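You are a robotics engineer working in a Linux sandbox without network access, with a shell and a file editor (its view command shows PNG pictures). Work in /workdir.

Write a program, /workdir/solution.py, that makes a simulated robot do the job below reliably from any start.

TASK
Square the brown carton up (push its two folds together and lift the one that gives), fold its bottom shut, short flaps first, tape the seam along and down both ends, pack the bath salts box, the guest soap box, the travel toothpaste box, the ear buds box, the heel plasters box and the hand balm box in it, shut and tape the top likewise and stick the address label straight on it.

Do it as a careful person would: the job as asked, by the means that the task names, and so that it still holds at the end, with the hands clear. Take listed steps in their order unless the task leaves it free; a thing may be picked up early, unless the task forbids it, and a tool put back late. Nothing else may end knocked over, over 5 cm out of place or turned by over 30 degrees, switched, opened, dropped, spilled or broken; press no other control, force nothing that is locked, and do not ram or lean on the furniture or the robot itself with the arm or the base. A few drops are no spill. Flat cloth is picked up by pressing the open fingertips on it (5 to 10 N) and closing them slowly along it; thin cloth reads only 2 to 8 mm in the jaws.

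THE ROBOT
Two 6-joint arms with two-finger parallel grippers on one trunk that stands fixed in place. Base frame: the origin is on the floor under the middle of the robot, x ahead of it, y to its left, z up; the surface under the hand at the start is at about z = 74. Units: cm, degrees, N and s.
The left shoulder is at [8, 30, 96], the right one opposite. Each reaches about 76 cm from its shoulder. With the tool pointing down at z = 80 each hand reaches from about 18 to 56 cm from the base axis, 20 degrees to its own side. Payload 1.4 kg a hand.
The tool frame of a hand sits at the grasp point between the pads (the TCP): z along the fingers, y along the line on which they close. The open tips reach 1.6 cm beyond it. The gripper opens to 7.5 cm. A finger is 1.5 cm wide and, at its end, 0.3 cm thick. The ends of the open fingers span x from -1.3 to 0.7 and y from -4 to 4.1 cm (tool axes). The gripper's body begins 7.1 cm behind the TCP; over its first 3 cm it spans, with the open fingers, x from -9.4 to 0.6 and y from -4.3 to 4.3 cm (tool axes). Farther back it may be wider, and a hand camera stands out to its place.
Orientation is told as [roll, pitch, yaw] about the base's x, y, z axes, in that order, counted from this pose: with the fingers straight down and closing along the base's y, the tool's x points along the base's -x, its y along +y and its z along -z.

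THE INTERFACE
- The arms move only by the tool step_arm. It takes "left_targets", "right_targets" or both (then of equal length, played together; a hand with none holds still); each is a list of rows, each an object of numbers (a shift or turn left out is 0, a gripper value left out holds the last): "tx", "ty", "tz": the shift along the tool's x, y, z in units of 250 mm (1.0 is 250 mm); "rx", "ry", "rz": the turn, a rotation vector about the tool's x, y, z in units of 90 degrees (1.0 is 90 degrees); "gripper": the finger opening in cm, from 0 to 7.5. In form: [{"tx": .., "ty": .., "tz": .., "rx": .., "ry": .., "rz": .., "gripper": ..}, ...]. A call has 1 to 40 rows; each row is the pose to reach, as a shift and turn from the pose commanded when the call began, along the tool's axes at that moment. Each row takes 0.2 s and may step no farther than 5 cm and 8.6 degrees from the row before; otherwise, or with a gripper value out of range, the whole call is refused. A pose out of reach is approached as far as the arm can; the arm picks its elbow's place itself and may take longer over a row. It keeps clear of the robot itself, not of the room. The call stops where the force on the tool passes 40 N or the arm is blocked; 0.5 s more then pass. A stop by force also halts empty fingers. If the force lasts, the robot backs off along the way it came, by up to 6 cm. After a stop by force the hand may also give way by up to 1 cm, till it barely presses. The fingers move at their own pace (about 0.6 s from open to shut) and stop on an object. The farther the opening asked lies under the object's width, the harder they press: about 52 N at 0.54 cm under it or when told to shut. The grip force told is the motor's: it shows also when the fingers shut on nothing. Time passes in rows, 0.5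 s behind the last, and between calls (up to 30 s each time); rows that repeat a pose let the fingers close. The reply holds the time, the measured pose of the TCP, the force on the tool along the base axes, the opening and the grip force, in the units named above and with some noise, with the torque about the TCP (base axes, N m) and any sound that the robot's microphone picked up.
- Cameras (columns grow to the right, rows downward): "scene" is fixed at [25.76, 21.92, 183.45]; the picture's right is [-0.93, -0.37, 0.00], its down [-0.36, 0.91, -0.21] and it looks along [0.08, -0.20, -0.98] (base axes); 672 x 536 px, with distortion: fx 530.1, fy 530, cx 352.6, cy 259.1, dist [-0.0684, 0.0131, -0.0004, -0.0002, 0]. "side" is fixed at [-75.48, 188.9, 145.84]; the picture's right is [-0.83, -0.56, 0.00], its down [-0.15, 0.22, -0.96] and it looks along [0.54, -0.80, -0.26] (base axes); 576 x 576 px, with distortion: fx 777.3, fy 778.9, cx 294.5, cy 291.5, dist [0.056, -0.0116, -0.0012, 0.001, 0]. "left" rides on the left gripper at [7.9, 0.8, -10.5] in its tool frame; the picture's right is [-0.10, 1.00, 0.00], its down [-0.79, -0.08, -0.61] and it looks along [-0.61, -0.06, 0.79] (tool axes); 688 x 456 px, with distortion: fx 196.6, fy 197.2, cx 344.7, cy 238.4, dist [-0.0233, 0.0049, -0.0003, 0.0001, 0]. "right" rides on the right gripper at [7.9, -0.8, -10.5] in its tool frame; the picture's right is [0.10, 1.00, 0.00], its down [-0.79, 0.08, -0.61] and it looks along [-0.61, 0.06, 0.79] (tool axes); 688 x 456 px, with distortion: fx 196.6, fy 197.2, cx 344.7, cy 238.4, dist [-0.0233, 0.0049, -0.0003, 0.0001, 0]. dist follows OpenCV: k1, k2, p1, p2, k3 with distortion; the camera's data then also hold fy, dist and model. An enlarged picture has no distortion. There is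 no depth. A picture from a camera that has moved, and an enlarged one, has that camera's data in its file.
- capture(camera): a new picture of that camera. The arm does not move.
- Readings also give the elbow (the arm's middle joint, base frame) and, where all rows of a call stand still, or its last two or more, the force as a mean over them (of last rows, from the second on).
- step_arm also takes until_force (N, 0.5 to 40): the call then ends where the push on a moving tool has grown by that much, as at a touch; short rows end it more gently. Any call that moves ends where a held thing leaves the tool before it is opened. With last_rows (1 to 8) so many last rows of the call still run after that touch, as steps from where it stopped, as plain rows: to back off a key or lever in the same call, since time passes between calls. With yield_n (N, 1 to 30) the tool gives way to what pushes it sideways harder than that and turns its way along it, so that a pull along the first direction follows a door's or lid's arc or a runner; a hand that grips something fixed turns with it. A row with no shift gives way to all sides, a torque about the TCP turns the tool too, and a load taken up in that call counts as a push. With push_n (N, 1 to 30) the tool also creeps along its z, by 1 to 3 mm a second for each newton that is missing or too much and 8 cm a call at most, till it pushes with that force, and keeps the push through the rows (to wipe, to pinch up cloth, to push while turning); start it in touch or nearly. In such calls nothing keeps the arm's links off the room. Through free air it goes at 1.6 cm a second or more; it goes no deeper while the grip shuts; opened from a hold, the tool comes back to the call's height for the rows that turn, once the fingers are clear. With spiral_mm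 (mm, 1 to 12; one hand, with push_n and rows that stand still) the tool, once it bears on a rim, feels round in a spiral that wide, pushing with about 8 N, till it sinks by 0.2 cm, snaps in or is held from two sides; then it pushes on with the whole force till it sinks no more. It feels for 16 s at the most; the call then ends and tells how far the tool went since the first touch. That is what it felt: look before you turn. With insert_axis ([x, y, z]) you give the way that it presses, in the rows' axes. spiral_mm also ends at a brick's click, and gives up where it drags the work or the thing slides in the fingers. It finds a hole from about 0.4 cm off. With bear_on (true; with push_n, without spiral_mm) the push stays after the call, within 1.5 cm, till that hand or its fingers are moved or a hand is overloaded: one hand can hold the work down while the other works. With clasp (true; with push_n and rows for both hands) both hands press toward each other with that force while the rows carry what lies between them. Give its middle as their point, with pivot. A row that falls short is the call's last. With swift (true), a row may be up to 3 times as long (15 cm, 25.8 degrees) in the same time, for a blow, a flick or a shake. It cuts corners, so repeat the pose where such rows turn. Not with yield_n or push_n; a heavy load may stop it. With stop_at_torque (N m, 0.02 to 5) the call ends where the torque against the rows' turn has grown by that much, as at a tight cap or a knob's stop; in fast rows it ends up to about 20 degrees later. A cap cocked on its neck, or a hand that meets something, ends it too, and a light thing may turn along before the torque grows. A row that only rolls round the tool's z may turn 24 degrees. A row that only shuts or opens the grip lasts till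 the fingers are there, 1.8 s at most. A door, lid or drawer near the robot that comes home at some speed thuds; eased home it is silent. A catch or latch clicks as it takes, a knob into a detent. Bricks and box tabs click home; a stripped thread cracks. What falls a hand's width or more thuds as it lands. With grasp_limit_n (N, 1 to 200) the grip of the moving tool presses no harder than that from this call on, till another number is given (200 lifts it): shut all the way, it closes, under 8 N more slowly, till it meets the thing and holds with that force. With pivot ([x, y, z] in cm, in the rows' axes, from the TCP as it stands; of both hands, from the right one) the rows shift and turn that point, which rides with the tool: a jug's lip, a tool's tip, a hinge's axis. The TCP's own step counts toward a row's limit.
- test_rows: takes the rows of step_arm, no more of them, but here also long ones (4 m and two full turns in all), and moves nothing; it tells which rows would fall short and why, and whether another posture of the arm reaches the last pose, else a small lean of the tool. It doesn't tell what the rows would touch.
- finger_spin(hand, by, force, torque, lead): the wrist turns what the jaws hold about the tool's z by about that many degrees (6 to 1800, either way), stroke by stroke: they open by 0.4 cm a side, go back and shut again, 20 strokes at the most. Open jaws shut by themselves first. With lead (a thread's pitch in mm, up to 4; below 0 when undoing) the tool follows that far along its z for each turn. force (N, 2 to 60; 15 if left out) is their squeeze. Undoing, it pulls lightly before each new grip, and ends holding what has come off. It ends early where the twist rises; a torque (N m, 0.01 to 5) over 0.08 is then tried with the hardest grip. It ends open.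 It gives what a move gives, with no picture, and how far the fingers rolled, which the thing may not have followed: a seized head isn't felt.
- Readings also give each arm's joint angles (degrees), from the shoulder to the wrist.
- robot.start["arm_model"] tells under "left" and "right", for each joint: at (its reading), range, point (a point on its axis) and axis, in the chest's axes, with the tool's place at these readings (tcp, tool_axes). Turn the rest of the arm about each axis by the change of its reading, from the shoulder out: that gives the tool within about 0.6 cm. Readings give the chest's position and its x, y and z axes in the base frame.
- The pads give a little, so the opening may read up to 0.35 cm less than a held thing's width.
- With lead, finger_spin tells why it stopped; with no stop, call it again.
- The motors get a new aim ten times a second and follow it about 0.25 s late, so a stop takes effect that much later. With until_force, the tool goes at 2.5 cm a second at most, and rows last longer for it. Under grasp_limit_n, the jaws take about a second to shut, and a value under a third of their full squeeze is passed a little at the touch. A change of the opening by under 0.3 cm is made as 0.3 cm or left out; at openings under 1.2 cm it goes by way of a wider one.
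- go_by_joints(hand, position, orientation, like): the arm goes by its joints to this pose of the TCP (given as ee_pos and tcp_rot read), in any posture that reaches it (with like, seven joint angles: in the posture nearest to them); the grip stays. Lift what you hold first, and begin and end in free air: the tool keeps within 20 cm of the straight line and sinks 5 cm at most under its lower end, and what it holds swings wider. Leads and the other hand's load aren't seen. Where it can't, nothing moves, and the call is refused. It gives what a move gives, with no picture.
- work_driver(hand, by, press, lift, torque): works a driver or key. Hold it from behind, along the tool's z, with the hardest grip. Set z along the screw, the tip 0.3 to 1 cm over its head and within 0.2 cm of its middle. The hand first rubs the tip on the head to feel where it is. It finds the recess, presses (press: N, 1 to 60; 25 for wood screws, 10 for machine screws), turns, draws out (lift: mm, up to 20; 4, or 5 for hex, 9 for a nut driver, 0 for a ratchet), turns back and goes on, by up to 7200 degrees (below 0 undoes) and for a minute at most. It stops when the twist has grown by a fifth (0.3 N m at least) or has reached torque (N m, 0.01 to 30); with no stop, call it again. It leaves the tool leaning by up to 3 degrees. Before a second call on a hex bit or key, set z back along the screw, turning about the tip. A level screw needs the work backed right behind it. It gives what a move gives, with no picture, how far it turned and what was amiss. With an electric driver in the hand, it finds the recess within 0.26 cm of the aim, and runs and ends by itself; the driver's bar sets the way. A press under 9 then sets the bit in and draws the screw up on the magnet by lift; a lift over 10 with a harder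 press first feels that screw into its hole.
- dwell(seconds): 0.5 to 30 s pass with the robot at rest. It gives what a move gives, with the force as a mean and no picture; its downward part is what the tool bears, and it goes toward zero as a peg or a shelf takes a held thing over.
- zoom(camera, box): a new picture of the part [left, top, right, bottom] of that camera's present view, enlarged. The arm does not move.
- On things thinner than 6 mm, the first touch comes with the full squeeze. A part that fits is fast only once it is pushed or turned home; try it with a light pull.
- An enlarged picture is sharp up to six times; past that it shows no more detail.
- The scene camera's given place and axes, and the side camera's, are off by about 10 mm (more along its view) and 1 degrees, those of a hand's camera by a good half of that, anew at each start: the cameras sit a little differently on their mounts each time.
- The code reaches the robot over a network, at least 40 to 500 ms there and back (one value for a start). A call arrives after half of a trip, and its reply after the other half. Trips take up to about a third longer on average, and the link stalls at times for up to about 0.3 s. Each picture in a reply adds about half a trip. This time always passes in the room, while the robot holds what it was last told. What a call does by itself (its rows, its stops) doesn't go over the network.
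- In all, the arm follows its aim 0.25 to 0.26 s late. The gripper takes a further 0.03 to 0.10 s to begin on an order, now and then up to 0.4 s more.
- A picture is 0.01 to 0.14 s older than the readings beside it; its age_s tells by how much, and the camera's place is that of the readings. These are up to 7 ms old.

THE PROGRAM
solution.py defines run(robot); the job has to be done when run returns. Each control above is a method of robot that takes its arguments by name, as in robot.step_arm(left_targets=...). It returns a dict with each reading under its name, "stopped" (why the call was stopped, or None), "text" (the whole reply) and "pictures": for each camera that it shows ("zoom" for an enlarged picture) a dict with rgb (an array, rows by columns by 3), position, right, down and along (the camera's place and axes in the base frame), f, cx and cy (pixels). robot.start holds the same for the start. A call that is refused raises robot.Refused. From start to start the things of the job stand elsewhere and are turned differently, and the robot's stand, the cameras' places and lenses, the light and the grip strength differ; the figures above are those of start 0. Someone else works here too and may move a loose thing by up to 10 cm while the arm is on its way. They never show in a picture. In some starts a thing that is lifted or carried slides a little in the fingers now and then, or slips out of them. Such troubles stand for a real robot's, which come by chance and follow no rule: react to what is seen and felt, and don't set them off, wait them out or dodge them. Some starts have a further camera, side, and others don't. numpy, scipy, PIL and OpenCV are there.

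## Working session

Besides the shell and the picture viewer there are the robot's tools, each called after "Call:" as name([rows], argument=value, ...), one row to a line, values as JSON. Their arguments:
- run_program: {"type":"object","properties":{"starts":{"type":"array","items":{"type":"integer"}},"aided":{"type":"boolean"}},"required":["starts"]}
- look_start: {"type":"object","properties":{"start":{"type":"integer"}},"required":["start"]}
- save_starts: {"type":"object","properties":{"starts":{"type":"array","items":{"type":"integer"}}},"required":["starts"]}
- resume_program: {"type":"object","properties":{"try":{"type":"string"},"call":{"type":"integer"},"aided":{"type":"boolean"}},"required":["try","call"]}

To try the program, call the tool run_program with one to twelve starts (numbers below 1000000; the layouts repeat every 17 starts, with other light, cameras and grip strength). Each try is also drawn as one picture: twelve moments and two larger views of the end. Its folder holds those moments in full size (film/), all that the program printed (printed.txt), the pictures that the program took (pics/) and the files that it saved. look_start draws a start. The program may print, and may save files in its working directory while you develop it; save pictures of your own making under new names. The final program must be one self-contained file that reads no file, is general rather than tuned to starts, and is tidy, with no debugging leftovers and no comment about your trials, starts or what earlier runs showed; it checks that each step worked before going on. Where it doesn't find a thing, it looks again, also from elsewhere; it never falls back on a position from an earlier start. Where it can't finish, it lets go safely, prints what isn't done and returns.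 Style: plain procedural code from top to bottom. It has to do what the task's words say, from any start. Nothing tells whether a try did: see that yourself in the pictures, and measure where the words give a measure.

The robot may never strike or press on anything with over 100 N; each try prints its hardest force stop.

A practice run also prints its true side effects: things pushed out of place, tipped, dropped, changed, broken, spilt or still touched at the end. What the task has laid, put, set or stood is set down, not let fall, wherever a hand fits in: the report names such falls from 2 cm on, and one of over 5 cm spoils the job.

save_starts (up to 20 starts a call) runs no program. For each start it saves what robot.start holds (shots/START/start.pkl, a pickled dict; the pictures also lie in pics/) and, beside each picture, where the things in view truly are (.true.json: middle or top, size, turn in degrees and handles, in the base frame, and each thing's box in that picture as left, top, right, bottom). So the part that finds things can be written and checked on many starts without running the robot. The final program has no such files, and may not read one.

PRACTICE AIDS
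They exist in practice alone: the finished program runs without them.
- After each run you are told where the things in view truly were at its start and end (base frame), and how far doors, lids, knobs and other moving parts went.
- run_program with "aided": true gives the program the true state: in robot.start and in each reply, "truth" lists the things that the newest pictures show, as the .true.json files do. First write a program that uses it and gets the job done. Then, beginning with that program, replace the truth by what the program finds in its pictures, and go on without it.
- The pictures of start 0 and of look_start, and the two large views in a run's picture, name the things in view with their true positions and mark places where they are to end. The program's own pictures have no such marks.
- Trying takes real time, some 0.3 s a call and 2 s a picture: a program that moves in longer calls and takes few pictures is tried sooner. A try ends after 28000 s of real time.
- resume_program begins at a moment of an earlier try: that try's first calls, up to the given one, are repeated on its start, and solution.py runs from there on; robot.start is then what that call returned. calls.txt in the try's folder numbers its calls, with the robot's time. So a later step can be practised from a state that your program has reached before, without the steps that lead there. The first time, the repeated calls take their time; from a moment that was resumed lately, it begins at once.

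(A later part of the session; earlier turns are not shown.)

```bash
cd /workdir && cat src/shapes.py src/plan.py src/motion.py
```

```text
# ---------------------------------------------------------------- shapes and clearance

# Balls (x, y, z, radius) in the tool frame that cover a finger, y from its inner face, and the rest of the hand.
FINGER = np.array([
    (0.25, 0.15, 1.3, 0.3), (-0.6, 0.15, 1.3, 0.3), (0.2, 0.3, 0.2, 0.4), (-0.7, 0.3, 0.2, 0.4), (-1.6, 0.3, 0.2, 0.4),
    (0.1, 0.5, -1.2, 0.5), (-1.3, 0.5, -1.2, 0.5), (-2.7, 0.5, -1.2, 0.5), (-0.1, 0.8, -2.7, 0.75),
    (-2.0, 0.8, -2.7, 0.75), (-3.8, 0.8, -2.7, 0.75), (-0.3, 1.2, -4.3, 1.0), (-2.6, 1.2, -4.3, 1.0),
    (-4.9, 1.2, -4.3, 1.0), (-0.4, 1.7, -6.2, 1.1), (-2.5, 1.7, -6.2, 1.1), (-4.6, 1.7, -6.2, 1.1),
    (-6.6, 1.7, -6.0, 1.1), (-8.6, 1.7, -6.5, 1.1)])
PALM = np.array(
    [(x, y, -8.3, 1.3) for x in (-8.3, -5.7, -3.1, -0.5) for y in (-3.3, -1.1, 1.1, 3.3)]
    + [(-4.4, 0, -11.5, 3.0), (-4.4, 0, -14.5, 3.0), (-8.2, 0, -10.4, 1.8), (-4.4, 0, -17.0, 3.6)]
    + [(x, 0, -12.6, 0.8) for x in (-0.5, 1.0, 2.5, 4.0, 5.5, 7.0)] + [(8.5, 0, -12.1, 2.0)])
TIP = vec(-0.2, 0, 1.6)


def moved(balls, pose):
    centres = pose[0][..., None, :] + balls[:, :3] @ transposed(pose[1])
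    return np.concatenate([centres, np.broadcast_to(balls[:, 3:], centres.shape[:-1] + (1,))], -1)


def hand_balls(opening, behind=9.0):
    """Balls of the hand in its own frame, with only those of the fingers that lie behind a given z."""
    finger = FINGER[FINGER[:, 2] < behind] + (0, opening / 2, 0, 0)
    return np.vstack([finger, finger * (1, -1, 1, 1), PALM])


def arm_balls(hand, q):
    (shoulder, elbow, bend, wrist, centre, _), _ = arm_chain(hand, q)
    motor = centre + 6.5 * turn(Z, q[..., 0]) @ turn(Y, q[..., 1:4].sum(-1) - 180) @ X
    links = ((0.8 * shoulder + 0.2 * elbow, elbow, 4, 4.5), (elbow, bend, 1, 6.0), (elbow, elbow, 1, 7.5),
             (bend, wrist, 5, 4.2), (wrist, centre, 2, 3.9), (wrist, motor, 2, 3.1), (centre, motor, 2, 3.1))
    centres = np.stack([a + (b - a) * (k + 1) / n for a, b, n, _ in links for k in range(n)], -2)
    radii = np.array([[r] for _, _, n, r in links for _ in range(n)])
    return np.concatenate([centres, np.broadcast_to(radii, centres.shape[:-1] + (1,))], -1)


def body_balls(hand, pose, local):
    """Balls of the whole arm, from those that ride with its tool."""
    return np.concatenate([moved(local, pose), arm_balls(hand, joints_at(hand, pose))], -2)


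def block(centre, half, R=np.eye(3)):
    return np.asarray(centre, float), R, np.asarray(half, float)


def blocks_at(pose, blocks):
    return [(*compose(pose, one), one[2]) for one in blocks]


def clearance(balls, blocks):
    """The least distance between some balls and some blocks."""
    least = np.full(balls.shape[:-2], 99.0)
    points = balls[..., :3].reshape(-1, 3)
    low, high = points.min(0, initial=999), points.max(0, initial=-999)
    for centre, R, half in blocks:
        if (abs(centre - (low + high) / 2) < abs(R) @ half + (high - low) / 2 + 9).all():
            x, y, z = abs(R.T @ (points - centre).T) - half[:, None]
            outside = np.sqrt(np.maximum(x, 0) ** 2 + np.maximum(y, 0) ** 2 + np.maximum(z, 0) ** 2)
            distance = outside + np.minimum(np.maximum(x, np.maximum(y, z)), 0)
            least = np.minimum(least, (distance.reshape(balls.shape[:-1]) - balls[..., 3]).min(-1))
    return least


def apart(a, b):
    """The least distance between some balls and one set of others."""
    least, p = np.full(a.shape[:-2], 99.0), a[..., :3]
    for some in np.array_split(b, 1 + len(b) * a.size // 8000000):
        squares = (p * p).sum(-1)[..., None] + (some[:, :3] ** 2).sum(-1) - 2 * p @ some[:, :3].T
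        least = np.minimum(least, (np.sqrt(np.maximum(squares, 0)) - a[..., 3:] - some[:, 3]).min((-1, -2), initial=99))
    return least


TABLE_TOP = block((70, 0, TABLE - 5), (55, 90, 5))
STAND = block((0, 0, 86.3), (18.5, 42.5, 3.2))
MAST = block((-2.5, 0, 125), (4, 4, 40))

# The carton's frame: x to its right wall, y to its front wall, z to its top. Its shear is 90 when square.
WALL = 0.35
LONG, WIDE, HIGH = 11.35, 7.85, 5.05
FLAP = 7.55
SHORT_FACES, LONG_FACES = ("left", "right"), ("back", "front")
ENDS = {"top": 1.0, "bottom": -1.0}


def wall_frame(face, shear=90.0):
    """A wall's middle and its outward normal in the carton's frame."""
    c, s = cos_sin(shear)
    sign = 1.0 if face in ("right", "front") else -1.0
    inner, out = ((LONG - WALL) * X, np.array([s, c, 0])) if face in SHORT_FACES else ((WIDE - WALL) * np.array([-c, s, 0]), Y)
    return sign * (inner + WALL / 2 * out), sign * out


def flap_frame(face, end, angle, shear=90.0):
    """A flap's pose in the carton's frame: x along its hinge, y to its free edge, z out of its outer face."""
    middle, out = wall_frame(face, shear)
    up = ENDS[end] * Z
    c, s = cos_sin(vec(angle))
    edge, normal = c * up - s * out, c * out + s * up
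    return middle + up * (HIGH - WALL * (face in SHORT_FACES)), axes_of(np.cross(edge, normal), edge, normal)


def flap_block(face, end, angle, shear=90.0):
    hinge, axes = flap_frame(face, end, angle, shear)
    return block(hinge + axes[:, 1] * FLAP / 2, (7.2 if face in SHORT_FACES else 10.7, FLAP / 2, WALL / 2), axes)


def carton_parts(flaps, shear=90.0):
    """Blocks of the walls and of each flap; flaps maps (face, end) to an angle from the wall's line."""
    parts = {"walls": []}
    for face in SHORT_FACES + LONG_FACES:
        middle, out = wall_frame(face, shear)
        half = (WIDE - WALL, HIGH - WALL, WALL / 2) if face in SHORT_FACES else (LONG - WALL, HIGH, WALL / 2)
        parts["walls"].append(block(middle, half, axes_of(np.cross(Z, out), Z, out)))
        for end in ENDS:
            parts[face, end] = [flap_block(face, end, flaps.get((face, end), 0.0), shear)]
    return parts


CARTON_PARTS = tuple(carton_parts({}))


def note_carton(pose, shear=None):
    S.pose["carton"], S.shear = pose[:2], shear or S.shear
    for name, blocks in carton_parts(S.flaps, S.shear).items():
        S.blocks[name] = blocks_at(pose, blocks)


def carton_state():
    return S.pose["carton"], S.shear, dict(S.flaps)


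def suppose(state):
    pose, shear, S.flaps = state
    note_carton(pose, shear)


def supposing(pose, judge, flaps={}):
    """What a function gives if the carton stands square at this pose, with some flaps at other angles."""
    before = carton_state()
    suppose((pose, 90.0, {**S.flaps, **flaps}))
    try:
        return judge()
    finally:
        suppose(before)


def on_table(pose, blocks):
    """The pose at the height where these blocks of it rest on the table."""
    places, axes, halves = map(np.array, zip(*blocks))
    return shifted(pose, (TABLE - (point_of(pose, places)[:, 2] - (abs(pose[1][2] @ axes) * halves).sum(1)).min()) * Z)


def standing(x, y, heading, end):
    """The carton's pose when it stands with this end up: on its open top flaps, or on its shut bottom."""
    along, top = toward(heading), ENDS[end] * Z
    return vec(x, y, TABLE + HIGH + (WALL / 2 if end == "top" else FLAP)), axes_of(along, np.cross(top, along), top)


# ---------------------------------------------------------------- planning

PARK = {hand: (vec(15, 58 * SIDE[hand], 100), aim(70 * SIDE[hand], 30)) for hand in HANDS}
WATCH = np.array([40.0, 10, 112, 70, 47, -87])
JOINT_SWEEP = np.array([1.0, 1.0, 0.8, 0.45, 0.35, 0.25])


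def orientations():
    """Tool axes spread evenly over all that do not point upward."""
    rings = [(heading, lean) for lean in range(0, 85, 12)
             for heading in np.linspace(0, 360, 1 + int(30 * cos_sin(lean)[1]), endpoint=False)]
    return np.array([aim(heading, lean, heading + np.arange(0, 360, 15.0)) for heading, lean in rings]).reshape(-1, 3, 3)


ORIENTATIONS = orientations()


def room(*without):
    """The blocks of everything that stands about, but for the things named."""
    return [TABLE_TOP, STAND, MAST] + [one for name, blocks in S.blocks.items() if name not in without for one in blocks]


def riding(hand, opening=None):
    """The balls of a hand and of what it carries, in its own frame."""
    return np.vstack([hand_balls(gap(hand) if opening is None else opening), S.carried.get(hand, np.zeros((0, 4)))])


def arm_now(hand):
    return body_balls(hand, where(hand), riding(hand))


def margin(hand, pose, local, blocks, neighbour=None):
    """How much room poses leave: to the joints' ends (a cm for six degrees), to blocks and to other balls."""
    result = np.array(slack(hand, pose) / 6)
    fine = result > 0
    if fine.any():
        balls = body_balls(hand, [np.broadcast_to(pose[0], fine.shape + (3,))[fine],
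                                  np.broadcast_to(pose[1], fine.shape + (3, 3))[fine]], local)
        free = clearance(balls, blocks)
        if neighbour is not None:
            free = np.minimum(free, apart(balls, neighbour) - 1.0)
        result[fine] = np.minimum(result[fine], free)
    return np.where(fine, result, result - 5)


def smoothest(hand, stages):
    """From options (poses and their margins) for each stage of a move, the series that has room and turns least."""
    cost, last, trail = None, None, []
    for poses, margins in stages:
        own = np.maximum(2.0 - margins, 0) ** 2 + 20 * np.maximum(0.3 - margins, 0)
        kept = np.argsort(own)[:1500]
        q = joints_at(hand, pick(poses, kept))[:, 3:] / 30
        before = None
        if last is None:
            cost = own[kept]
        else:
            way = (q * q).sum(1)[:, None] + (last * last).sum(1) - 2 * q @ last.T
            total = cost + way + way ** 2
            before = total.argmin(1)
            cost = total.min(1) + own[kept]
        trail.append((kept, before))
        last = q
    k, chosen = cost.argmin(), []
    for kept, before in reversed(trail):
        chosen.insert(0, kept[k])
        k = None if before is None else before[k]
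    return [pick(poses, k) for (poses, _), k in zip(stages, chosen)], min(m[k] for (_, m), k in zip(stages, chosen))


def route(a, b, clear):
    """Joint angles that lead from a to b through free air: two trees of ways grow till they meet."""
    def span(p, q):
        return abs((q - p) * JOINT_SWEEP).sum(-1)

    def steps(p, q, size=2.5):
        return np.linspace(p, q, 2 + int(span(p, q) / size))[1:]

    def grow(tree, q):
        way = tree[np.argmin(span(np.array([way[-1] for way in tree]), q))]
        line = steps(way[-1], q)
        free = np.argmin(np.r_[clear(line), False])
        if free:
            tree.append(way + [line[-1 if free == len(line) else free * 2 // 3]])
        return free == len(line)

    def shortened(way):
        points, corners = [q for pair in zip(way, way[1:]) for q in steps(*pair, 12.0)], way[:1]
        while points:
            k = next((k for k in range(len(points) - 1, 0, -1) if clear(steps(corners[-1], points[k])).all()), 0)
            corners, points = corners + [points[k]], points[k + 1:]
        return corners

    rng, trees = np.random.default_rng(0), [[[a]], [[b]]]
    for k in range(500):
        own, opposite = trees[k % 2], trees[1 - k % 2]
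        if grow(own, opposite[-1][-1]):
            return shortened(shortened(trees[1][-1] + trees[0][-1][-2::-1])[::-1])[1:]
        samples = own[rng.integers(len(own))][-1] + rng.normal(0, rng.choice((4, 10, 22)), (12, 6)) / np.sqrt(JOINT_SWEEP)
        samples = np.clip(samples, JOINT_LOW + 4, JOINT_HIGH - 4)
        for q in samples[clear(samples)][:2]:
            grow(own, q)
    return []


def go(hand, pose, without=()):
    """Go to a pose by the joints, keeping clear of the room and of the other arm."""
    require(slack(hand, pose) > -2, "a place is out of reach")
    blocks, local = room(*without), riding(hand)
    neighbour = arm_now(other(hand))
    ends = np.array([joints_at(hand, aimed(hand)), joints_at(hand, pose)])

    def distance(q):
        poses = pose_at(hand, q)
        balls = body_balls(hand, poses, local)
        return np.where(slack(hand, poses) > -3, np.minimum(clearance(balls, blocks), apart(balls, neighbour) - 1.0), -99)

    def clear(q):
        near_ends = at_ends + 0.15 * abs((q[:, None] - ends) * JOINT_SWEEP).sum(-1)
        return distance(q) >= np.minimum(wanted, near_ends.min(1))

    at_ends = distance(ends) - 0.3
    for wanted in (2.0, 1.3, 0.7, 0.1):
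        corners = [ends[0]] + route(*ends, clear)
        if corners[1:]:
            break
    require(corners[1:], "the arm finds no free way")
    path = [pose_at(hand, q) for a, b in zip(corners, corners[1:]) for q in np.linspace(a, b, 2 + int(abs(b - a).max() / 4))[1:]]
    move(**{hand: path[:-1] + [pose]}, step=4.0, swing=7.5)
    if hand in S.unsure:
        reset_aim(hand)


def park(*hands):
    for hand in hands:
        go(hand, PARK[hand])


def posture(hand, q):
    """A hand's pose at joint angles that are told for the left arm."""
    return forward(hand, q * np.where(np.isin(range(6), (0, 4, 5)), SIDE[hand], 1))


def stand_by(*hands):
    """Wait beside the work, with the hand's camera on it."""
    for hand in hands:
        go(hand, posture(hand, WATCH))


def lift(by, *hands, step=2.0):
    move(**{hand: [shifted(aimed(hand)[:2], by)] for hand in hands}, step=step)


def backed_off(pose, by=4.5):
    return pose[0] - by * pose[1][..., 2], pose[1]


def way_out(hand, pose, local, blocks, way, far_enough):
    """Poses that take a hand out of a tight place, each where it has most room."""
    rng, path = np.random.default_rng(0), [pose[:2]]
    shifts, spins = np.cross(rng.normal(0, 0.45, (300, 3)), way), rng.normal(0, 0.055, (300, 3))
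    while not far_enough(path[-1]) and len(path) < 30:
        options = path[-1][0] + 1.2 * way + shifts, from_rotvec(spins) @ path[-1][1]
        margins = margin(hand, options, local, blocks, arm_now(other(hand)))
        path.append(pick(options, np.argmax(np.minimum(margins, 2.5) - 0.1 * norm(shifts) - norm(spins))))
    return path


def draw_back(hand):
    """Take a hand away from whatever it may touch."""
    start, local, blocks = where(hand), riding(hand), room()

    def free(pose):
        return norm(pose[0] - start[0]) > 3 and clearance(moved(local, pose), blocks) > 2.5

    paths = [way_out(hand, start, local, blocks, unit(up * Z - start[1][:, 2]), free)[:14] for up in (0.1, 1.0, 10.0)]
    best = max(paths, key=lambda path: sum(min(margin(hand, pose, local, blocks), 2.0) - 2.2 for pose in path))
    move(**{hand: list(itertools.takewhile(lambda pose: slack(hand, pose) > -3, best))}, step=1.2)


def first_good(options, judge, enough=1.5):
    """The first option whose margin is enough, or else the one with the best."""
    judged = []
    for option in options:
        judged.append((judge(option), option))
        if judged[-1][0] >= enough:
            break
    dbg('first_good', len(judged), max(one[0] for one in judged))
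    return max(judged, key=lambda one: one[0])[1]


# ---------------------------------------------------------------- moving the arms

class State:
    """What the program knows: the robot, its last readings and what has been measured."""


S = State()


class Trouble(Exception):
    """A step did not work."""


def require(condition, complaint):
    if not condition:
        raise Trouble(complaint)


def begin(robot):
    S.robot = robot
    S.now = robot.start
    S.flaw = {hand: np.zeros(18) for hand in HANDS}
    S.sent = {hand: read_pose(hand) for hand in HANDS}
    S.lead = {hand: np.zeros(6) for hand in HANDS}
    S.unsure, S.packed, S.awkward = set(), set(), set()
    S.goal, S.load, S.held, S.grip, S.carried, S.pose, S.blocks, S.flaps = ({} for _ in range(8))
    S.shear, S.sounds, S.home, S.seen, S.on_the_way = 2.0, [], None, None, None


def other(hand):
    return HANDS[hand == "left"]


def read_pose(hand):
    return np.array(S.now[hand + "_ee_pos"], float), rpy(*S.now[hand + "_tcp_rot"])


def sag(q):
    """How far the arm's weight bends the joints beyond their readings."""
    upper, fore, last = np.radians(np.moveaxis(np.cumsum(q[..., 1:4], -1), -1, 0))
    swing = np.radians(q[..., 4])
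    return vec(0, 0.49 * np.sin(upper) + 0.37 * np.sin(fore - 0.24), 0, 0.64 * np.sin(last), 0.47 * np.cos(last) * np.sin(swing), 0)


def true_base(hand, flaw):
    """A flaw holds six joint offsets, the camera mount's shift and turn, and the arm base's; the base's told place
    makes up for most of what the offsets would shift a hand that points down."""
    return arm_base(hand) + flaw[12:15] + 0.43 * (flaw[2] + flaw[3]) * X, from_rotvec(np.radians(flaw[15:18] - 0.9 * Y))


def pose_at(hand, q, flaw=None):
    """Where the tool truly is at these joint readings."""
    flaw = S.flaw[hand] if flaw is None else flaw
    (p, R), (base, tilt) = forward(hand, q + sag(q) + flaw[:6]), true_base(hand, flaw)
    return base + (p - arm_base(hand)) @ tilt.T, tilt @ R


def joints_at(hand, pose):
    """The joint readings that put the tool truly at this pose."""
    base, tilt = true_base(hand, S.flaw[hand])
    q = inverse(hand, arm_base(hand) + (pose[0] - base) @ tilt, tilt.T @ pose[1]) - S.flaw[hand][:6]
    return q - sag(q)


def wrench(push, lever):
    return np.r_[push, np.cross(lever, push) / 100]


def placed(point, R, offset, push=np.zeros(3)):
    """The pose that puts a point riding with the tool at a place, where it exerts a force."""
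    return point - R @ offset, R, wrench(push, R @ offset)


def joints_to_send(hand, pose):
    """The joint angles to ask for a true pose; its third part, if any, is a force and torque to exert there."""
    q = joints_at(hand, pose)
    effort = pose[2] if len(pose) > 2 else np.zeros(6)
    if hand in S.load:
        weight, centre = S.load[hand]
        effort = effort + wrench(weight * Z, pose[1] @ centre)
    return q + np.degrees(jacobian(hand, q) @ effort / JOINT_STIFFNESS)


def joint_slack(q):
    """Degrees left before the nearest joint's end; below zero where a pose is out of reach."""
    return np.minimum(q - JOINT_LOW, JOINT_HIGH - q).min(-1)


def slack(hand, pose):
    return joint_slack(joints_at(hand, pose))


def where(hand):
    return pose_at(hand, inverse(hand, *read_pose(hand)))


def aimed(hand):
    return S.goal.get(hand) or pose_at(hand, inverse(hand, *S.sent[hand]))


def falls_short(hand):
    return aimed(hand)[0] - where(hand)[0]


def gap(hand):
    return S.now[hand + "_finger_gap"]


def between(a, b, t):
    """The pose a fraction t of the way from pose a to pose b."""
    push = sum(share * pose[2] for share, pose in ((1 - t, a), (t, b)) if len(pose) > 2)
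    return a[0] + t * (b[0] - a[0]), a[1] @ from_rotvec(t * rotvec(a[1].T @ b[1])), push + np.zeros(6)


def rows_between(pairs, step, swing):
    """How many rows it takes to get from the first to the second pose of all these pairs."""
    count = max(max(norm(b[0] - a[0]) / step, angle_between(a[1], b[1]) / swing) for a, b in pairs)
    return max(1, math.ceil(count - 1e-6))


def as_row(origin, pose):
    shift = origin[1].T @ (pose[0] - origin[0]) / 25.0
    spin = rotvec(origin[1].T @ pose[1]) / (math.pi / 2)
    return dict(zip(("tx", "ty", "tz", "rx", "ry", "rz"), map(float, (*shift, *spin))))


def move(left=None, right=None, step=2.0, swing=6.0, grip=None, hold=0, **options):
    """Lead the hands through lists of true poses.

    Each joint's aim runs ahead by what its friction would hold it back."""
    paths = {hand: path for hand, path in (("left", left), ("right", right)) if path}
    require(paths and all(slack(hand, pose) > -4 for hand, path in paths.items() for pose in path), "a place is out of reach")
    last = {hand: aimed(hand) for hand in paths}
    joints = {hand: joints_to_send(hand, last[hand]) for hand in paths}
    rows = []
    for k in range(max(len(path) for path in paths.values())):
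        goal = {hand: path[min(k, len(path) - 1)] for hand, path in paths.items()}
        count = rows_between([(forward(h, joints[h]), forward(h, joints_to_send(h, goal[h]))) for h in paths], step, swing)
        for i in range(count):
            rows.append({})
            for hand in paths:
                q = joints_to_send(hand, between(last[hand], goal[hand], (i + 1) / count))
                S.lead[hand] = np.clip(S.lead[hand] + 2 * (q - joints[hand]), -JOINT_LAG, JOINT_LAG)
                joints[hand], rows[-1][hand] = q, forward(hand, q + S.lead[hand])
        last = goal
    S.goal.update(last)
    play(rows + rows[-1:] * hold, grip, **options)


def play(rows, grip=None, **options):
    """Send rows of poses, as the motors read them, in as few calls as they allow."""
    hands, queue, S.sounds = list(rows[0]), [], []
    for before, row in zip([S.sent] + rows, rows):
        count = rows_between([(before[hand], row[hand]) for hand in hands], 4.8, 8.3)
        queue += [{hand: between(before[hand], row[hand], (i + 1) / count)[:2] for hand in hands} for i in range(count)]
    while queue:
        part = list(itertools.takewhile(lambda row: all(angle_between(S.sent[h][1], row[h][1]) < 150 for h in hands), queue[:40]))
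        queue = queue[len(part):]
        call = {hand + "_targets": [as_row(S.sent[hand], row[hand]) for row in part] for hand in hands}
        for hand, opening in (grip or {}).items():
            call[hand + "_targets"][0]["gripper"] = float(opening)
        S.now = S.robot.step_arm(**call, **options)
        S.sounds += re.findall(r"\w+", S.now.get("heard") or "")
        misses = [float(cm) + float(degrees) / 4 for cm, degrees in re.findall(r"short by ([\d.]+) cm and ([\d.]+) deg", S.now["text"])]
        if misses:
            S.unsure.update(hands)
        if S.now["stopped"] or max(misses, default=0) > 2.5:
            for hand in hands:
                way = [S.sent[hand]] + [row[hand] for row in part]
                S.sent[hand] = read_pose(hand) if "the measured one" in S.now["text"] else nearest_on(way, read_pose(hand))
                S.goal.pop(hand, None)
                S.unsure.add(hand)
            raise Trouble("a move was stopped")
        S.sent.update(part[-1])


def reset_aim(hand):
    """After a stop it is not known just where the motors aim; in free air, tell them anew."""
    p, R = S.sent[hand]
    angles = Rotation.from_matrix(R @ TOOL_DOWN).as_euler("xyz", degrees=True)
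    try:
        S.now = S.robot.go_by_joints(hand=hand, position=list(map(float, p)), orientation=list(map(float, angles)))
        S.unsure.discard(hand)
    except S.robot.Refused:
        pass


def nearest_on(path, pose):
    """The pose on a path that lies nearest to the given one."""
    options = [between(a, b, t)[:2] for a, b in zip(path, path[1:]) for t in np.linspace(0, 1, 11)]
    return min(options, key=lambda o: norm(o[0] - pose[0]) + 0.1 * angle_between(o[1], pose[1]))


def fingers(rows=4, **openings):
    """Open or shut the fingers; their jolt at a touch can stop the call, and then they are told once more."""
    options = {key: openings.pop(key) for key in list(openings) if key not in HANDS}
    try:
        play([{hand: S.sent[hand] for hand in openings}] * rows, openings, **options)
    except Trouble:
        play([{hand: S.sent[hand] for hand in openings}] * rows, openings, **options)


def rest(seconds=0.5):
    S.now = S.robot.dwell(seconds=seconds)


def settle(tolerance=0.15, **goals):
    """Make up for what the soft joints fall short of these poses, in free air."""
    for _ in range(3):
        paths = {}
        for hand, goal in goals.items():
            p, R = where(hand)
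            if norm(goal[0] - p) > tolerance or angle_between(goal[1], R) > 6 * tolerance:
                sent = aimed(hand)
                paths[hand] = [(sent[0] + 0.7 * (goal[0] - p), from_rotvec(0.7 * rotvec(goal[1] @ R.T)) @ sent[1])]
        if not paths:
            return
        move(**paths)
```

```bash
cd /workdir && cat src/find.py
```

```text
# ---------------------------------------------------------------- finding things and calibrating

def thing(colours, parts, height, width=5.0, round=(), solid=None, anchor=np.zeros(3)):
    """Its colours and parts, the height of its frame, the width and middle of its patch of colour, and the blocks to keep clear of."""
    return SimpleNamespace(colours=colours, parts=parts, height=height, width=width, round=round, solid=solid or parts, anchor=anchor)


def box_thing(size, colours):
    return thing(colours, [block((0, 0, 0), np.array(size) / 2)], TABLE + size[2] / 2)


BOX_SIZES = {"heel plasters box": (7.5, 5.0, 2.4), "travel toothpaste box": (11.5, 3.4, 2.8), "guest soap box": (8.2, 5.2, 3.0),
             "bath salts box": (8.8, 5.2, 4.0), "hand balm box": (5.6, 4.8, 4.0), "ear buds box": (7.8, 4.8, 3.8)}
BOX_COLOURS = ("red pink", "white green", "purple", "white pink", "yellow", "blue pink")
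LABEL = block((0, 0, 0), (3.8, 5.7, 0.02))
THINGS = {
    "carton": thing("brown tape", carton_shape(90.0, (0.0,) * 8), TABLE + 0.62, 25),
    "leaflet": thing("white brown tape", [block((0, -2.95, 0), (21, 0.2, 14.85), turn(X, -26.8))], 87.3),
    "gun": thing("red tape", [block((-9, -1.7, -0.4), (6.35, 1.1, 2.1)), block((3.6, 0.9, 0.1), (5.3, 5.3, 2.4)),
                              block((3.6, 0.9, 2.55), (3.65, 3.65, 0.05)), block((14.17, -5.05, 0.1), (1.2, 1.2, 2.6))], 76.9, 10,
                 round=(1, 2, 3), anchor=vec(3.6, 0.9, 0)),
    "label": thing("white", [LABEL], 81.5, 8, solid=[LABEL, block((0, 2.6, -3.8), (6, 5.9, 3.7))]),
    **{name: box_thing(size, colours) for (name, size), colours in zip(BOX_SIZES.items(), BOX_COLOURS)}}
ON_TABLE = np.array([1.0, 1, 0, 0, 0, 4])
FLAW_SPREAD = {"scene": np.array([0.7, 0.7, 2.0, 0.8, 0.8, 0.8]),
               **{hand: np.array([0.4, 0.4, 0.5, 2.2, 1.5, 3.5, 0.4, 0.4, 1.1, 0.4, 0.4, 0.4, 0.2, 0.25, 0.3, 0.2, 0.4, 0]) for hand in HANDS}}
UNKNOWN = [block((70, 0, 78), (52, 80, 4.5)), block((75, 0, 90), (15, 60, 14))]
# Postures of the left arm from which its camera sees the table; the right arm takes their mirror images.
SURVEY = np.array([(35, 6, 152, -50, 70, 86), (8, 28, 120, 75, 65, -99), (25, 30, 102, 76, 56, 54), (-45, 44, 74, 77, -19, 73),
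                   (-44, 57, 47, 69, -23, 108), (-51, 54, 37, 75, -34, -91), (-64, 14, 158, -75, -27, -99), (-66, -1, 158, -40, -76, 47)], float)


def note(name, pose):
    if name == "carton":
        note_carton(pose)
    else:
        S.pose[name], S.blocks[name] = pose[:2], blocks_at(pose, THINGS[name].solid)


def forget(name):
    if name in S.pose:
        S.former[name] = S.pose.pop(name)
    for key in CARTON_PARTS if name == "carton" else [name]:
        S.blocks.pop(key, None)


def surroundings(name, by=3.0):
    """Points round a thing, that far out."""
    return (corners_of(name)[:, None] + by * vec(*grid((-1, 1), (-1, 1), (-0.3, 0.3)))).reshape(-1, 3)


def without_others(view, name):
    """A view with all known things but one left out."""
    taken = sum((silhouette(view, known, corners_of(known))[0] for known in THINGS if known in S.pose and known != name), np.uint8(~view.free))
    return SimpleNamespace(**{**vars(view), "free": view.free & (cv2.dilate(taken, np.ones((2, 2))) == 0)})


def colour_votes(views, places, colours):
    """For each place of a grid, in how many views it has one of these colours and in how many it is in sight."""
    votes = 0
    for view in views:
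        pixels, depth = project(view.coarse, view_pose(view), places)
        layers = np.dstack([share_of(view, colours) * view.free, view.free])
        votes = votes + cv2.remap(layers, pixels.astype(np.float32), None, cv2.INTER_LINEAR) * (depth > 5)[..., None]
    return votes


def patches(views, name):
    """Places where the views have a patch of a thing's colours."""
    places = vec(*np.meshgrid(np.arange(10, 92), np.arange(-72, 72)), THINGS[name].height)
    votes = colour_votes(views, places, THINGS[name].colours)
    near, wide = (cv2.GaussianBlur(votes[..., 0] / (votes[..., 1] + 0.2), (0, 0), k * THINGS[name].width) for k in (0.35, 1.0))
    peaks = (near - wide == cv2.dilate(near - wide, np.ones((5, 5)))) & (near - wide > 0.04)
    return places[peaks][np.argsort((wide - near)[peaks])[:6]]


def quality_of(views, name):
    quality, in_sight = likeness(views, name)
    return quality @ in_sight / (in_sight.sum() + 0.05)


def rough_poses(name, views, axes, places):
    """The few poses at which a thing's outline best covers its colours."""
    tries, poses = [], []
    for place, R in itertools.product(patches(views, name) if places is None else places, axes):
        S.pose[name] = place - R @ THINGS[name].anchor, R
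        tries.append((outline_score(views, [name]), S.pose[name]))
    for _, S.pose[name] in sorted(tries, key=lambda one: -one[0])[:4]:
        climb(lambda changes: outline_score(views, [name], changes), name, 2 * ON_TABLE)
        poses.append(S.pose[name])
    return poses


def find(name, views, axes=turn(Z, np.arange(0, 180, 30.0)), places=None):
    """Search views for a thing that is turned about one of these ways; gives how well it fits, or 0."""
    whole, views, results = views, [without_others(view, name) for view in views], [(0, None)]
    starts, overhead = rough_poses(name, views, axes, places), [view for view in views if view.camera == "scene"]
    if len(overhead) < len(views):
        starts += rough_poses(name, overhead, axes, places)[:2]
    if name in S.former:
        starts += [(S.former[name][0], turn(Z, by) @ S.former[name][1]) for by in ((0, 90) if name in BOX_SIZES else (0,))]
    for S.pose[name] in starts:
        if max(quality_of(views, name), quality_of(overhead, name)) > 0.2:
            edges = snap_to_edges(whole, [name], {name: 3 * ON_TABLE}, (1.5, 1.2, 0.8, 0.5, 0.35, 0.35))[name]
            fit = quality_of(views, name) + 2 * edges
            results.append((fit * (fit > 1.3), S.pose[name]))
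    fit, pose = max(results, key=lambda one: one[0])
    S.pose.pop(name, None)
    if fit:
        note(name, pose)
    if fit and (name != "gun" or handle_found(whole)):
        return fit
    forget(name)
    return 0


def flat_axes(heading):
    """The carton's axes when it lies on its front wall with its bottom to the robot."""
    along = toward(heading)
    return axes_of(along, -Z, np.cross(along, -Z))


HINTS = {"carton": [flat_axes(np.arange(-135, -44, 15.0))], "label": [turn(Z, np.arange(-150, -29, 30.0))],
         "leaflet": [turn(Z, vec(-90)), vec(*grid(np.arange(66, 100, 6), np.arange(-30, 31, 10), 87.3))],
         "gun": [turn(Z, np.arange(0, 360, 20.0))]}


RESTING = np.concatenate([turn(Z, np.arange(0, 360, 20.0)) @ R
                          for R in (np.eye(3), turn(X, 180), turn(X, 90), turn(X, -90), turn(Y, 90))])


def find_all(views):
    """Search views for all things that are not known yet; of the two white boxes, the one that fits better comes first."""
    white = {name: 0 for name in BOX_SIZES if "white" in THINGS[name].colours and name not in S.pose}
    for name in THINGS:
        if name not in S.pose and name not in white:
            find(name, views, *HINTS.get(name, ()))
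    for name in white:
        white[name] = find(name, views)
        forget(name)
    for name in sorted(white, key=white.get, reverse=True):
        find(name, views)


def found():
    return [name for name in THINGS if name in S.pose]


def match_arm(hand, views):
    """Find roughly how far an arm's joints are off, from the colours in its camera's views."""
    def score(changes):
        return outline_score([view for view in views if view.camera == hand], found(), changes)

    S.flaw[hand] = np.zeros(18)
    wrists = np.pad(vec(*grid((-6, -3, 0, 3, 6), (-3, 0, 3), (-8, -4, 0, 4, 8))), ((0, 0), (3, 12)))
    accept({hand: max(wrists, key=lambda change: score({hand: change}))})
    climb(score, hand, np.r_[2, 2, 2, 3, 3, 3, np.zeros(12)], 2)


def calibrate(scene_views, hand_views):
    """Fit the flaws of arms and cameras and the places of all things to the views; gives how well each fits."""
    def fit_all(*reaches):
        return snap_to_edges(views, found(), {**FLAW_SPREAD, **{name: 3 * ON_TABLE for name in found()}}, reaches)

    views, shares = scene_views + hand_views, {}
    find_all(scene_views)
    require(len(found()) > 2, "the things on the table are not to be made out")
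    for k in range(3):
        unmatched = [hand for hand in HANDS if shares.get(hand, 0) < 0.75]
        for hand in unmatched:
            match_arm(hand, views)
        if unmatched:
            shares = fit_all(2.0, 1.6, 1.2, 0.8, 0.5)
        for name in THINGS:
            if shares.get(name, 0) < (0.55 if k else 0.7) or k == 0 and name in ("gun", "hand balm box"):
                forget(name)
        find_all(views)
        shares = fit_all(1.2, 1.0, 0.8, 0.6, 0.5, 0.35, 0.35)
        dbg(' '.join(f'{k[:2]}{x*100:.0f}' for k, x in shares.items()))
        if all(shares.get(name, 0) > 0.55 for name in THINGS) and all(shares[hand] > 0.75 for hand in HANDS):
            break
    return shares


def survey_poses(hand):
    return [posture(hand, q) for q in SURVEY]


def survey():
    """Look at the table from above and from both hands, to find the things and the flaws of arms and cameras."""
    for name in THINGS:
        forget(name)
    S.blocks["unknown"] = UNKNOWN
    fingers(left=0, right=0)
    park(*sorted(HANDS, key=lambda hand: -abs(where(hand)[0][1])))
    scene_views, hand_views = shoot("scene"), []
    for hand in HANDS:
        for pose in survey_poses(hand):
            go(hand, pose)
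            rest()
            hand_views += shoot(hand)
        park(hand)
    del S.blocks["unknown"]
    shares = calibrate(scene_views, hand_views)
    require(len(found()) == len(THINGS), "found no " + ", ".join(name for name in THINGS if name not in S.pose))
    require(min(shares[hand] for hand in HANDS) > 0.6, "the cameras' pictures do not agree")
    S.near_edge, S.seen = min(corners_of(name)[:, 0].min() for name in THINGS), carton_state()


def views_of(name):
    """Enlarged views of a thing from all the cameras that face it."""
    return [view for camera in S.wide for view in shoot(camera, surroundings(name))]


def viewpoint(hand, points, normal):
    """A pose from which a hand's camera sees points of a surface as squarely as it can, past its own fingers."""
    rng, mount, middle = np.random.default_rng(0), true_mount(hand), points.mean(0)
    eyes = middle + rng.uniform(14, 30, (6000, 1)) * unit(normal + 0.5 * Z + rng.normal(0, 0.5, (6000, 3)))
    R = ORIENTATIONS[rng.integers(len(ORIENTATIONS), size=6000)]
    poses = eyes - R @ mount[0], R
    sight = unit(((points[:, None] - eyes)[..., None, :] @ R @ mount[1])[..., 0, :])
    past = (sight[..., 2] > 0.7) & ((sight[..., 1] < -0.15) | (abs(sight[..., 0]) > 0.4))
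    poses, facing = pick(poses, past.all(0)), unit(eyes - middle)[past.all(0)] @ normal
    margins = margin(hand, poses, riding(hand), room(), arm_now(other(hand)))
    return pick(poses, np.argmax(np.minimum(margins, 3) + facing))


def handle_votes(views):
    """In how many views the gun's handle is red where it is taken to be, and in how many that place is in sight."""
    places = point_of(S.pose["gun"], vec(np.linspace(-14, -5, 10)[None], -1.7, 1.2))
    return colour_votes(views, places, "red").mean((0, 1))


def handle_found(views):
    """The round roll fits any turn of the gun, so turn the gun about it to where the handle is seen."""
    before, anchor = S.pose["gun"], THINGS["gun"].anchor
    alone, tries = [without_others(view, "gun") for view in views], []
    for R in turn(Z, np.arange(0, 360, 3.0)):
        S.pose["gun"] = point_of(before, anchor) - R @ anchor, R
        red, in_sight = handle_votes(alone)
        tries.append((red / (in_sight + 0.5), S.pose["gun"]))
    share, pose = max(tries, key=lambda one: one[0])
    S.pose["gun"] = pose if angle_between(pose[1], before[1]) > 15 else before
    snap_to_edges(views, ["gun"], {"gun": 2 * ON_TABLE})
    return share > 0.09


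def search(name):
    """Find a thing that is not where it was: from here, with the arms out of the way, and then from elsewhere."""
    forget(name)
    views = [view for camera in S.wide for view in shoot(camera)]
    for hand, pose in [(hand, PARK[hand]) for hand in HANDS] + [pair for poses in zip(*map(survey_poses, HANDS)) for pair in zip(HANDS, poses)]:
        if find(name, views, *HINTS.get(name, ())):
            return
        if margin(hand, pose, riding(hand), room(), arm_now(other(hand))) > 1:
            go(hand, pose)
            views += shoot(hand) + (shoot("scene") if pose is PARK[hand] else [])
    forget(name)
    raise Trouble(f"the {name} is nowhere to be seen")


def note_box(name, size, pose):
    BOX_SIZES[name], THINGS[name] = size, box_thing(size, THINGS[name].colours)
    wireframe.cache_clear()
    note(name, (pose[0] * (1, 1, 0) + THINGS[name].height * Z, pose[1]))


def fits_on_some_face(name, views):
    """Try a box on each of its faces, as it may have tumbled."""
    size, pose = BOX_SIZES[name], S.pose[name]
    fits = [(0.72, size, pose)]
    for k, yaw in itertools.product(range(3), (0, 90)):
        note_box(name, (*sorted(np.delete(size, k), reverse=True), size[k]), (pose[0], pose[1] @ turn(Z, yaw)))
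        fit = snap_to_edges(views, [name], {name: 2 * ON_TABLE}, (1.5, 1.2, 0.8, 0.5, 0.35, 0.35))[name]
        fits.append((fit + 0.1 * (k == 2), BOX_SIZES[name], S.pose[name]))
    fit, *best = max(fits, key=lambda one: one[0])
    note_box(name, *best)
    dbg('faces', name, np.array([f[0] for f in fits[1:]]) * 10, np.array(BOX_SIZES[name]))
    return fit > 0.72


def still_there(name):
    views = views_of(name)
    fit = snap_to_edges(views, [name], {name: ON_TABLE})[name]
    if name in BOX_SIZES and fit < 0.68 and fits_on_some_face(name, views):
        return True
    return fit > 0.55 and (name != "gun" or handle_votes([without_others(view, name) for view in views]) @ (2, -1) > -0.2)


def relocate(name):
    """Look anew at a thing that lies on the table; gives the shift and turn by which it was found off."""
    before = S.pose.get(name) or S.former[name]
    if name == "carton":
        track()
    elif name not in S.pose or not still_there(name):
        search(name)
    return compose(S.pose[name], invert(before))


def stayed(name):
    """Look at a thing that a hand has come near to; gives the small move of it that was seen."""
    before, goals = S.pose[name], {hand: aimed(hand) for hand in HANDS}
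    moved_by = relocate(name)
    require(norm(S.pose[name][0] - before[0]) < 1.2 and angle_between(S.pose[name][1], before[1]) < 8, f"the {name} has moved")
    for hand, goal in goals.items():
        if norm(aimed(hand)[0] - goal[0]) > 0.5:
            go(hand, goal)
    return moved_by


def seen_from(hand, name):
    """The move that takes a thing to where the hand over it sees it, which also makes up for that arm's errors."""
    before, spread = S.pose[name], np.array([1.0, 1.0, 0.4, 0, 0, 4])
    views = shoot(hand, surroundings(name))
    if views:
        climb(lambda changes: outline_score(views, [name], changes), name, spread)
        fit, seen = snap_to_edges(views, [name], {name: spread})[name], S.pose[name]
        note(name, before)
        dbg('seen from', hand, fit * 100, seen[0] - before[0], angle_between(seen[1], before[1]))
        if fit > 0.6 and norm(seen[0] - before[0]) < 2.4 and angle_between(seen[1], before[1]) < 8:
            return compose(seen, invert(before))
    return stayed(name)


def swing_flap(views, flap):
    """Set a flap to the angle at which the views show its edges best."""
    others, now = others_than("carton"), S.flaps.get(flap, 0.0)
    own = wireframe("carton")[1][0] == 3 + CARTON_PARTS.index(flap)

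    def support(angle):
        change = np.r_[np.zeros(7), [(angle - now) * (one == flap) for one in FLAPS]]
        profiles = [edge_profiles(view, "carton", {"carton": change}, 0.4, others) for view in views]
        contrast = np.concatenate([contrast[own[k], 4:-4].max(1) for k, _, contrast, _, _ in profiles])
        return (contrast / (contrast + 0.08) - 0.45).sum() - abs(angle - now) / 25

    S.flaps[flap] = max(np.r_[now, np.arange(-10.0, 101, 4)], key=support)


def fit_carton(flaps):
    """How well the carton fits new views of it, and its state."""
    views = views_of("carton")
    climb(lambda changes: outline_score(views, ["carton"], changes), "carton", np.r_[1.5 * ON_TABLE, 6.0])
    snap_to_edges(views, ["carton"], {"carton": np.r_[2 * ON_TABLE, 8.0, np.zeros(8)]}, (1.2, 0.8, 0.5))
    for flap in flaps:
        swing_flap(views, flap)
    spread = np.r_[2 * ON_TABLE, 8.0, [5.0 * (flap in flaps) for flap in FLAPS]]
    return snap_to_edges(views, ["carton"], {"carton": spread}, (0.5, 0.35, 0.35))["carton"], carton_state()


def find_carton(views, state):
    """Search views for the carton, folded as in this state, on any of its sides; the less it is turned, the likelier."""
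    R, results = state[0][1], [(0, state)]
    turned = RESTING[np.argsort(angle_between(RESTING, R))]
    for axes in np.split(turned, (6, 24, 45, 68)) if state[1] > 55 else [flat_axes(np.arange(-180, 0, 15.0))]:
        suppose(state)
        fit = find("carton", views, axes)
        if fit:
            results.append((fit - angle_between(S.pose["carton"][1], R) / 400, carton_state()))
    fit, best = max(results, key=lambda one: one[0])
    suppose(best)
    return fit


def track(*flaps):
    """Look anew at the carton: its place, its shear and the angles of these flaps.

    If it is not as expected, search for it and look again, with the arms ever farther out of the way."""
    expected, fits = carton_state(), []
    for retreat, hands in ((park, ()), (stand_by, HANDS), (park, HANDS)):
        retreat(*hands)
        fits.append(fit_carton(flaps))
        if fits[-1][0] < 0.6:
            views = [view for camera in S.wide for view in shoot(camera)]
            fits += [fit_carton(flaps) for state in (expected, S.seen) if find_carton(views, state)]
        fit, state = max(fits, key=lambda one: one[0])
        suppose(state if fit > 0.45 else expected)
        if fit > 0.55:
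            break
    require(fit > 0.45, "the carton is not to be made out")
    S.seen = state
    return fit


def take_up(hand, name, grip, balls):
    forget(name)
    S.held[hand], S.grip[hand], S.carried[hand] = name, grip, moved(balls, invert(grip))


def empty_hand(hand):
    for table in (S.grip, S.carried, S.load):
        table.pop(hand, None)
    return S.held.pop(hand)


def let_go(hand, pose, opening):
    """Open the fingers from the thing that they have set down at this pose."""
    note(empty_hand(hand), pose)
    fingers(**{hand: opening}, grasp_limit_n=200)


def look_in_hand(hand, sway=4.0):
    """Measure how a thing sits in the hand that holds it, where it may have turned by about so many degrees."""
    name, before = S.held[hand], S.grip[hand]
    require(gap(hand) > 1.2, f"the {name} has slipped out")
    S.pose[name] = compose(where(hand), invert(before))
    views, spread = views_of(name), np.repeat((0.6, sway), 3)
    fit = snap_to_edges(views, [name], {name: spread})[name]
    if fit < 0.6:
        climb(lambda changes: outline_score(views, [name], changes), name, 2 * spread)
        fit = snap_to_edges(views, [name], {name: spread})[name]
    dbg('in hand fit', 100 * fit)
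    if fit > 0.5:
        S.grip[hand] = compose(invert(S.pose[name]), where(hand))
        S.carried[hand] = moved(moved(S.carried[hand], before), invert(S.grip[hand]))
    del S.pose[name]
    S.blocks.pop(name, None)
```

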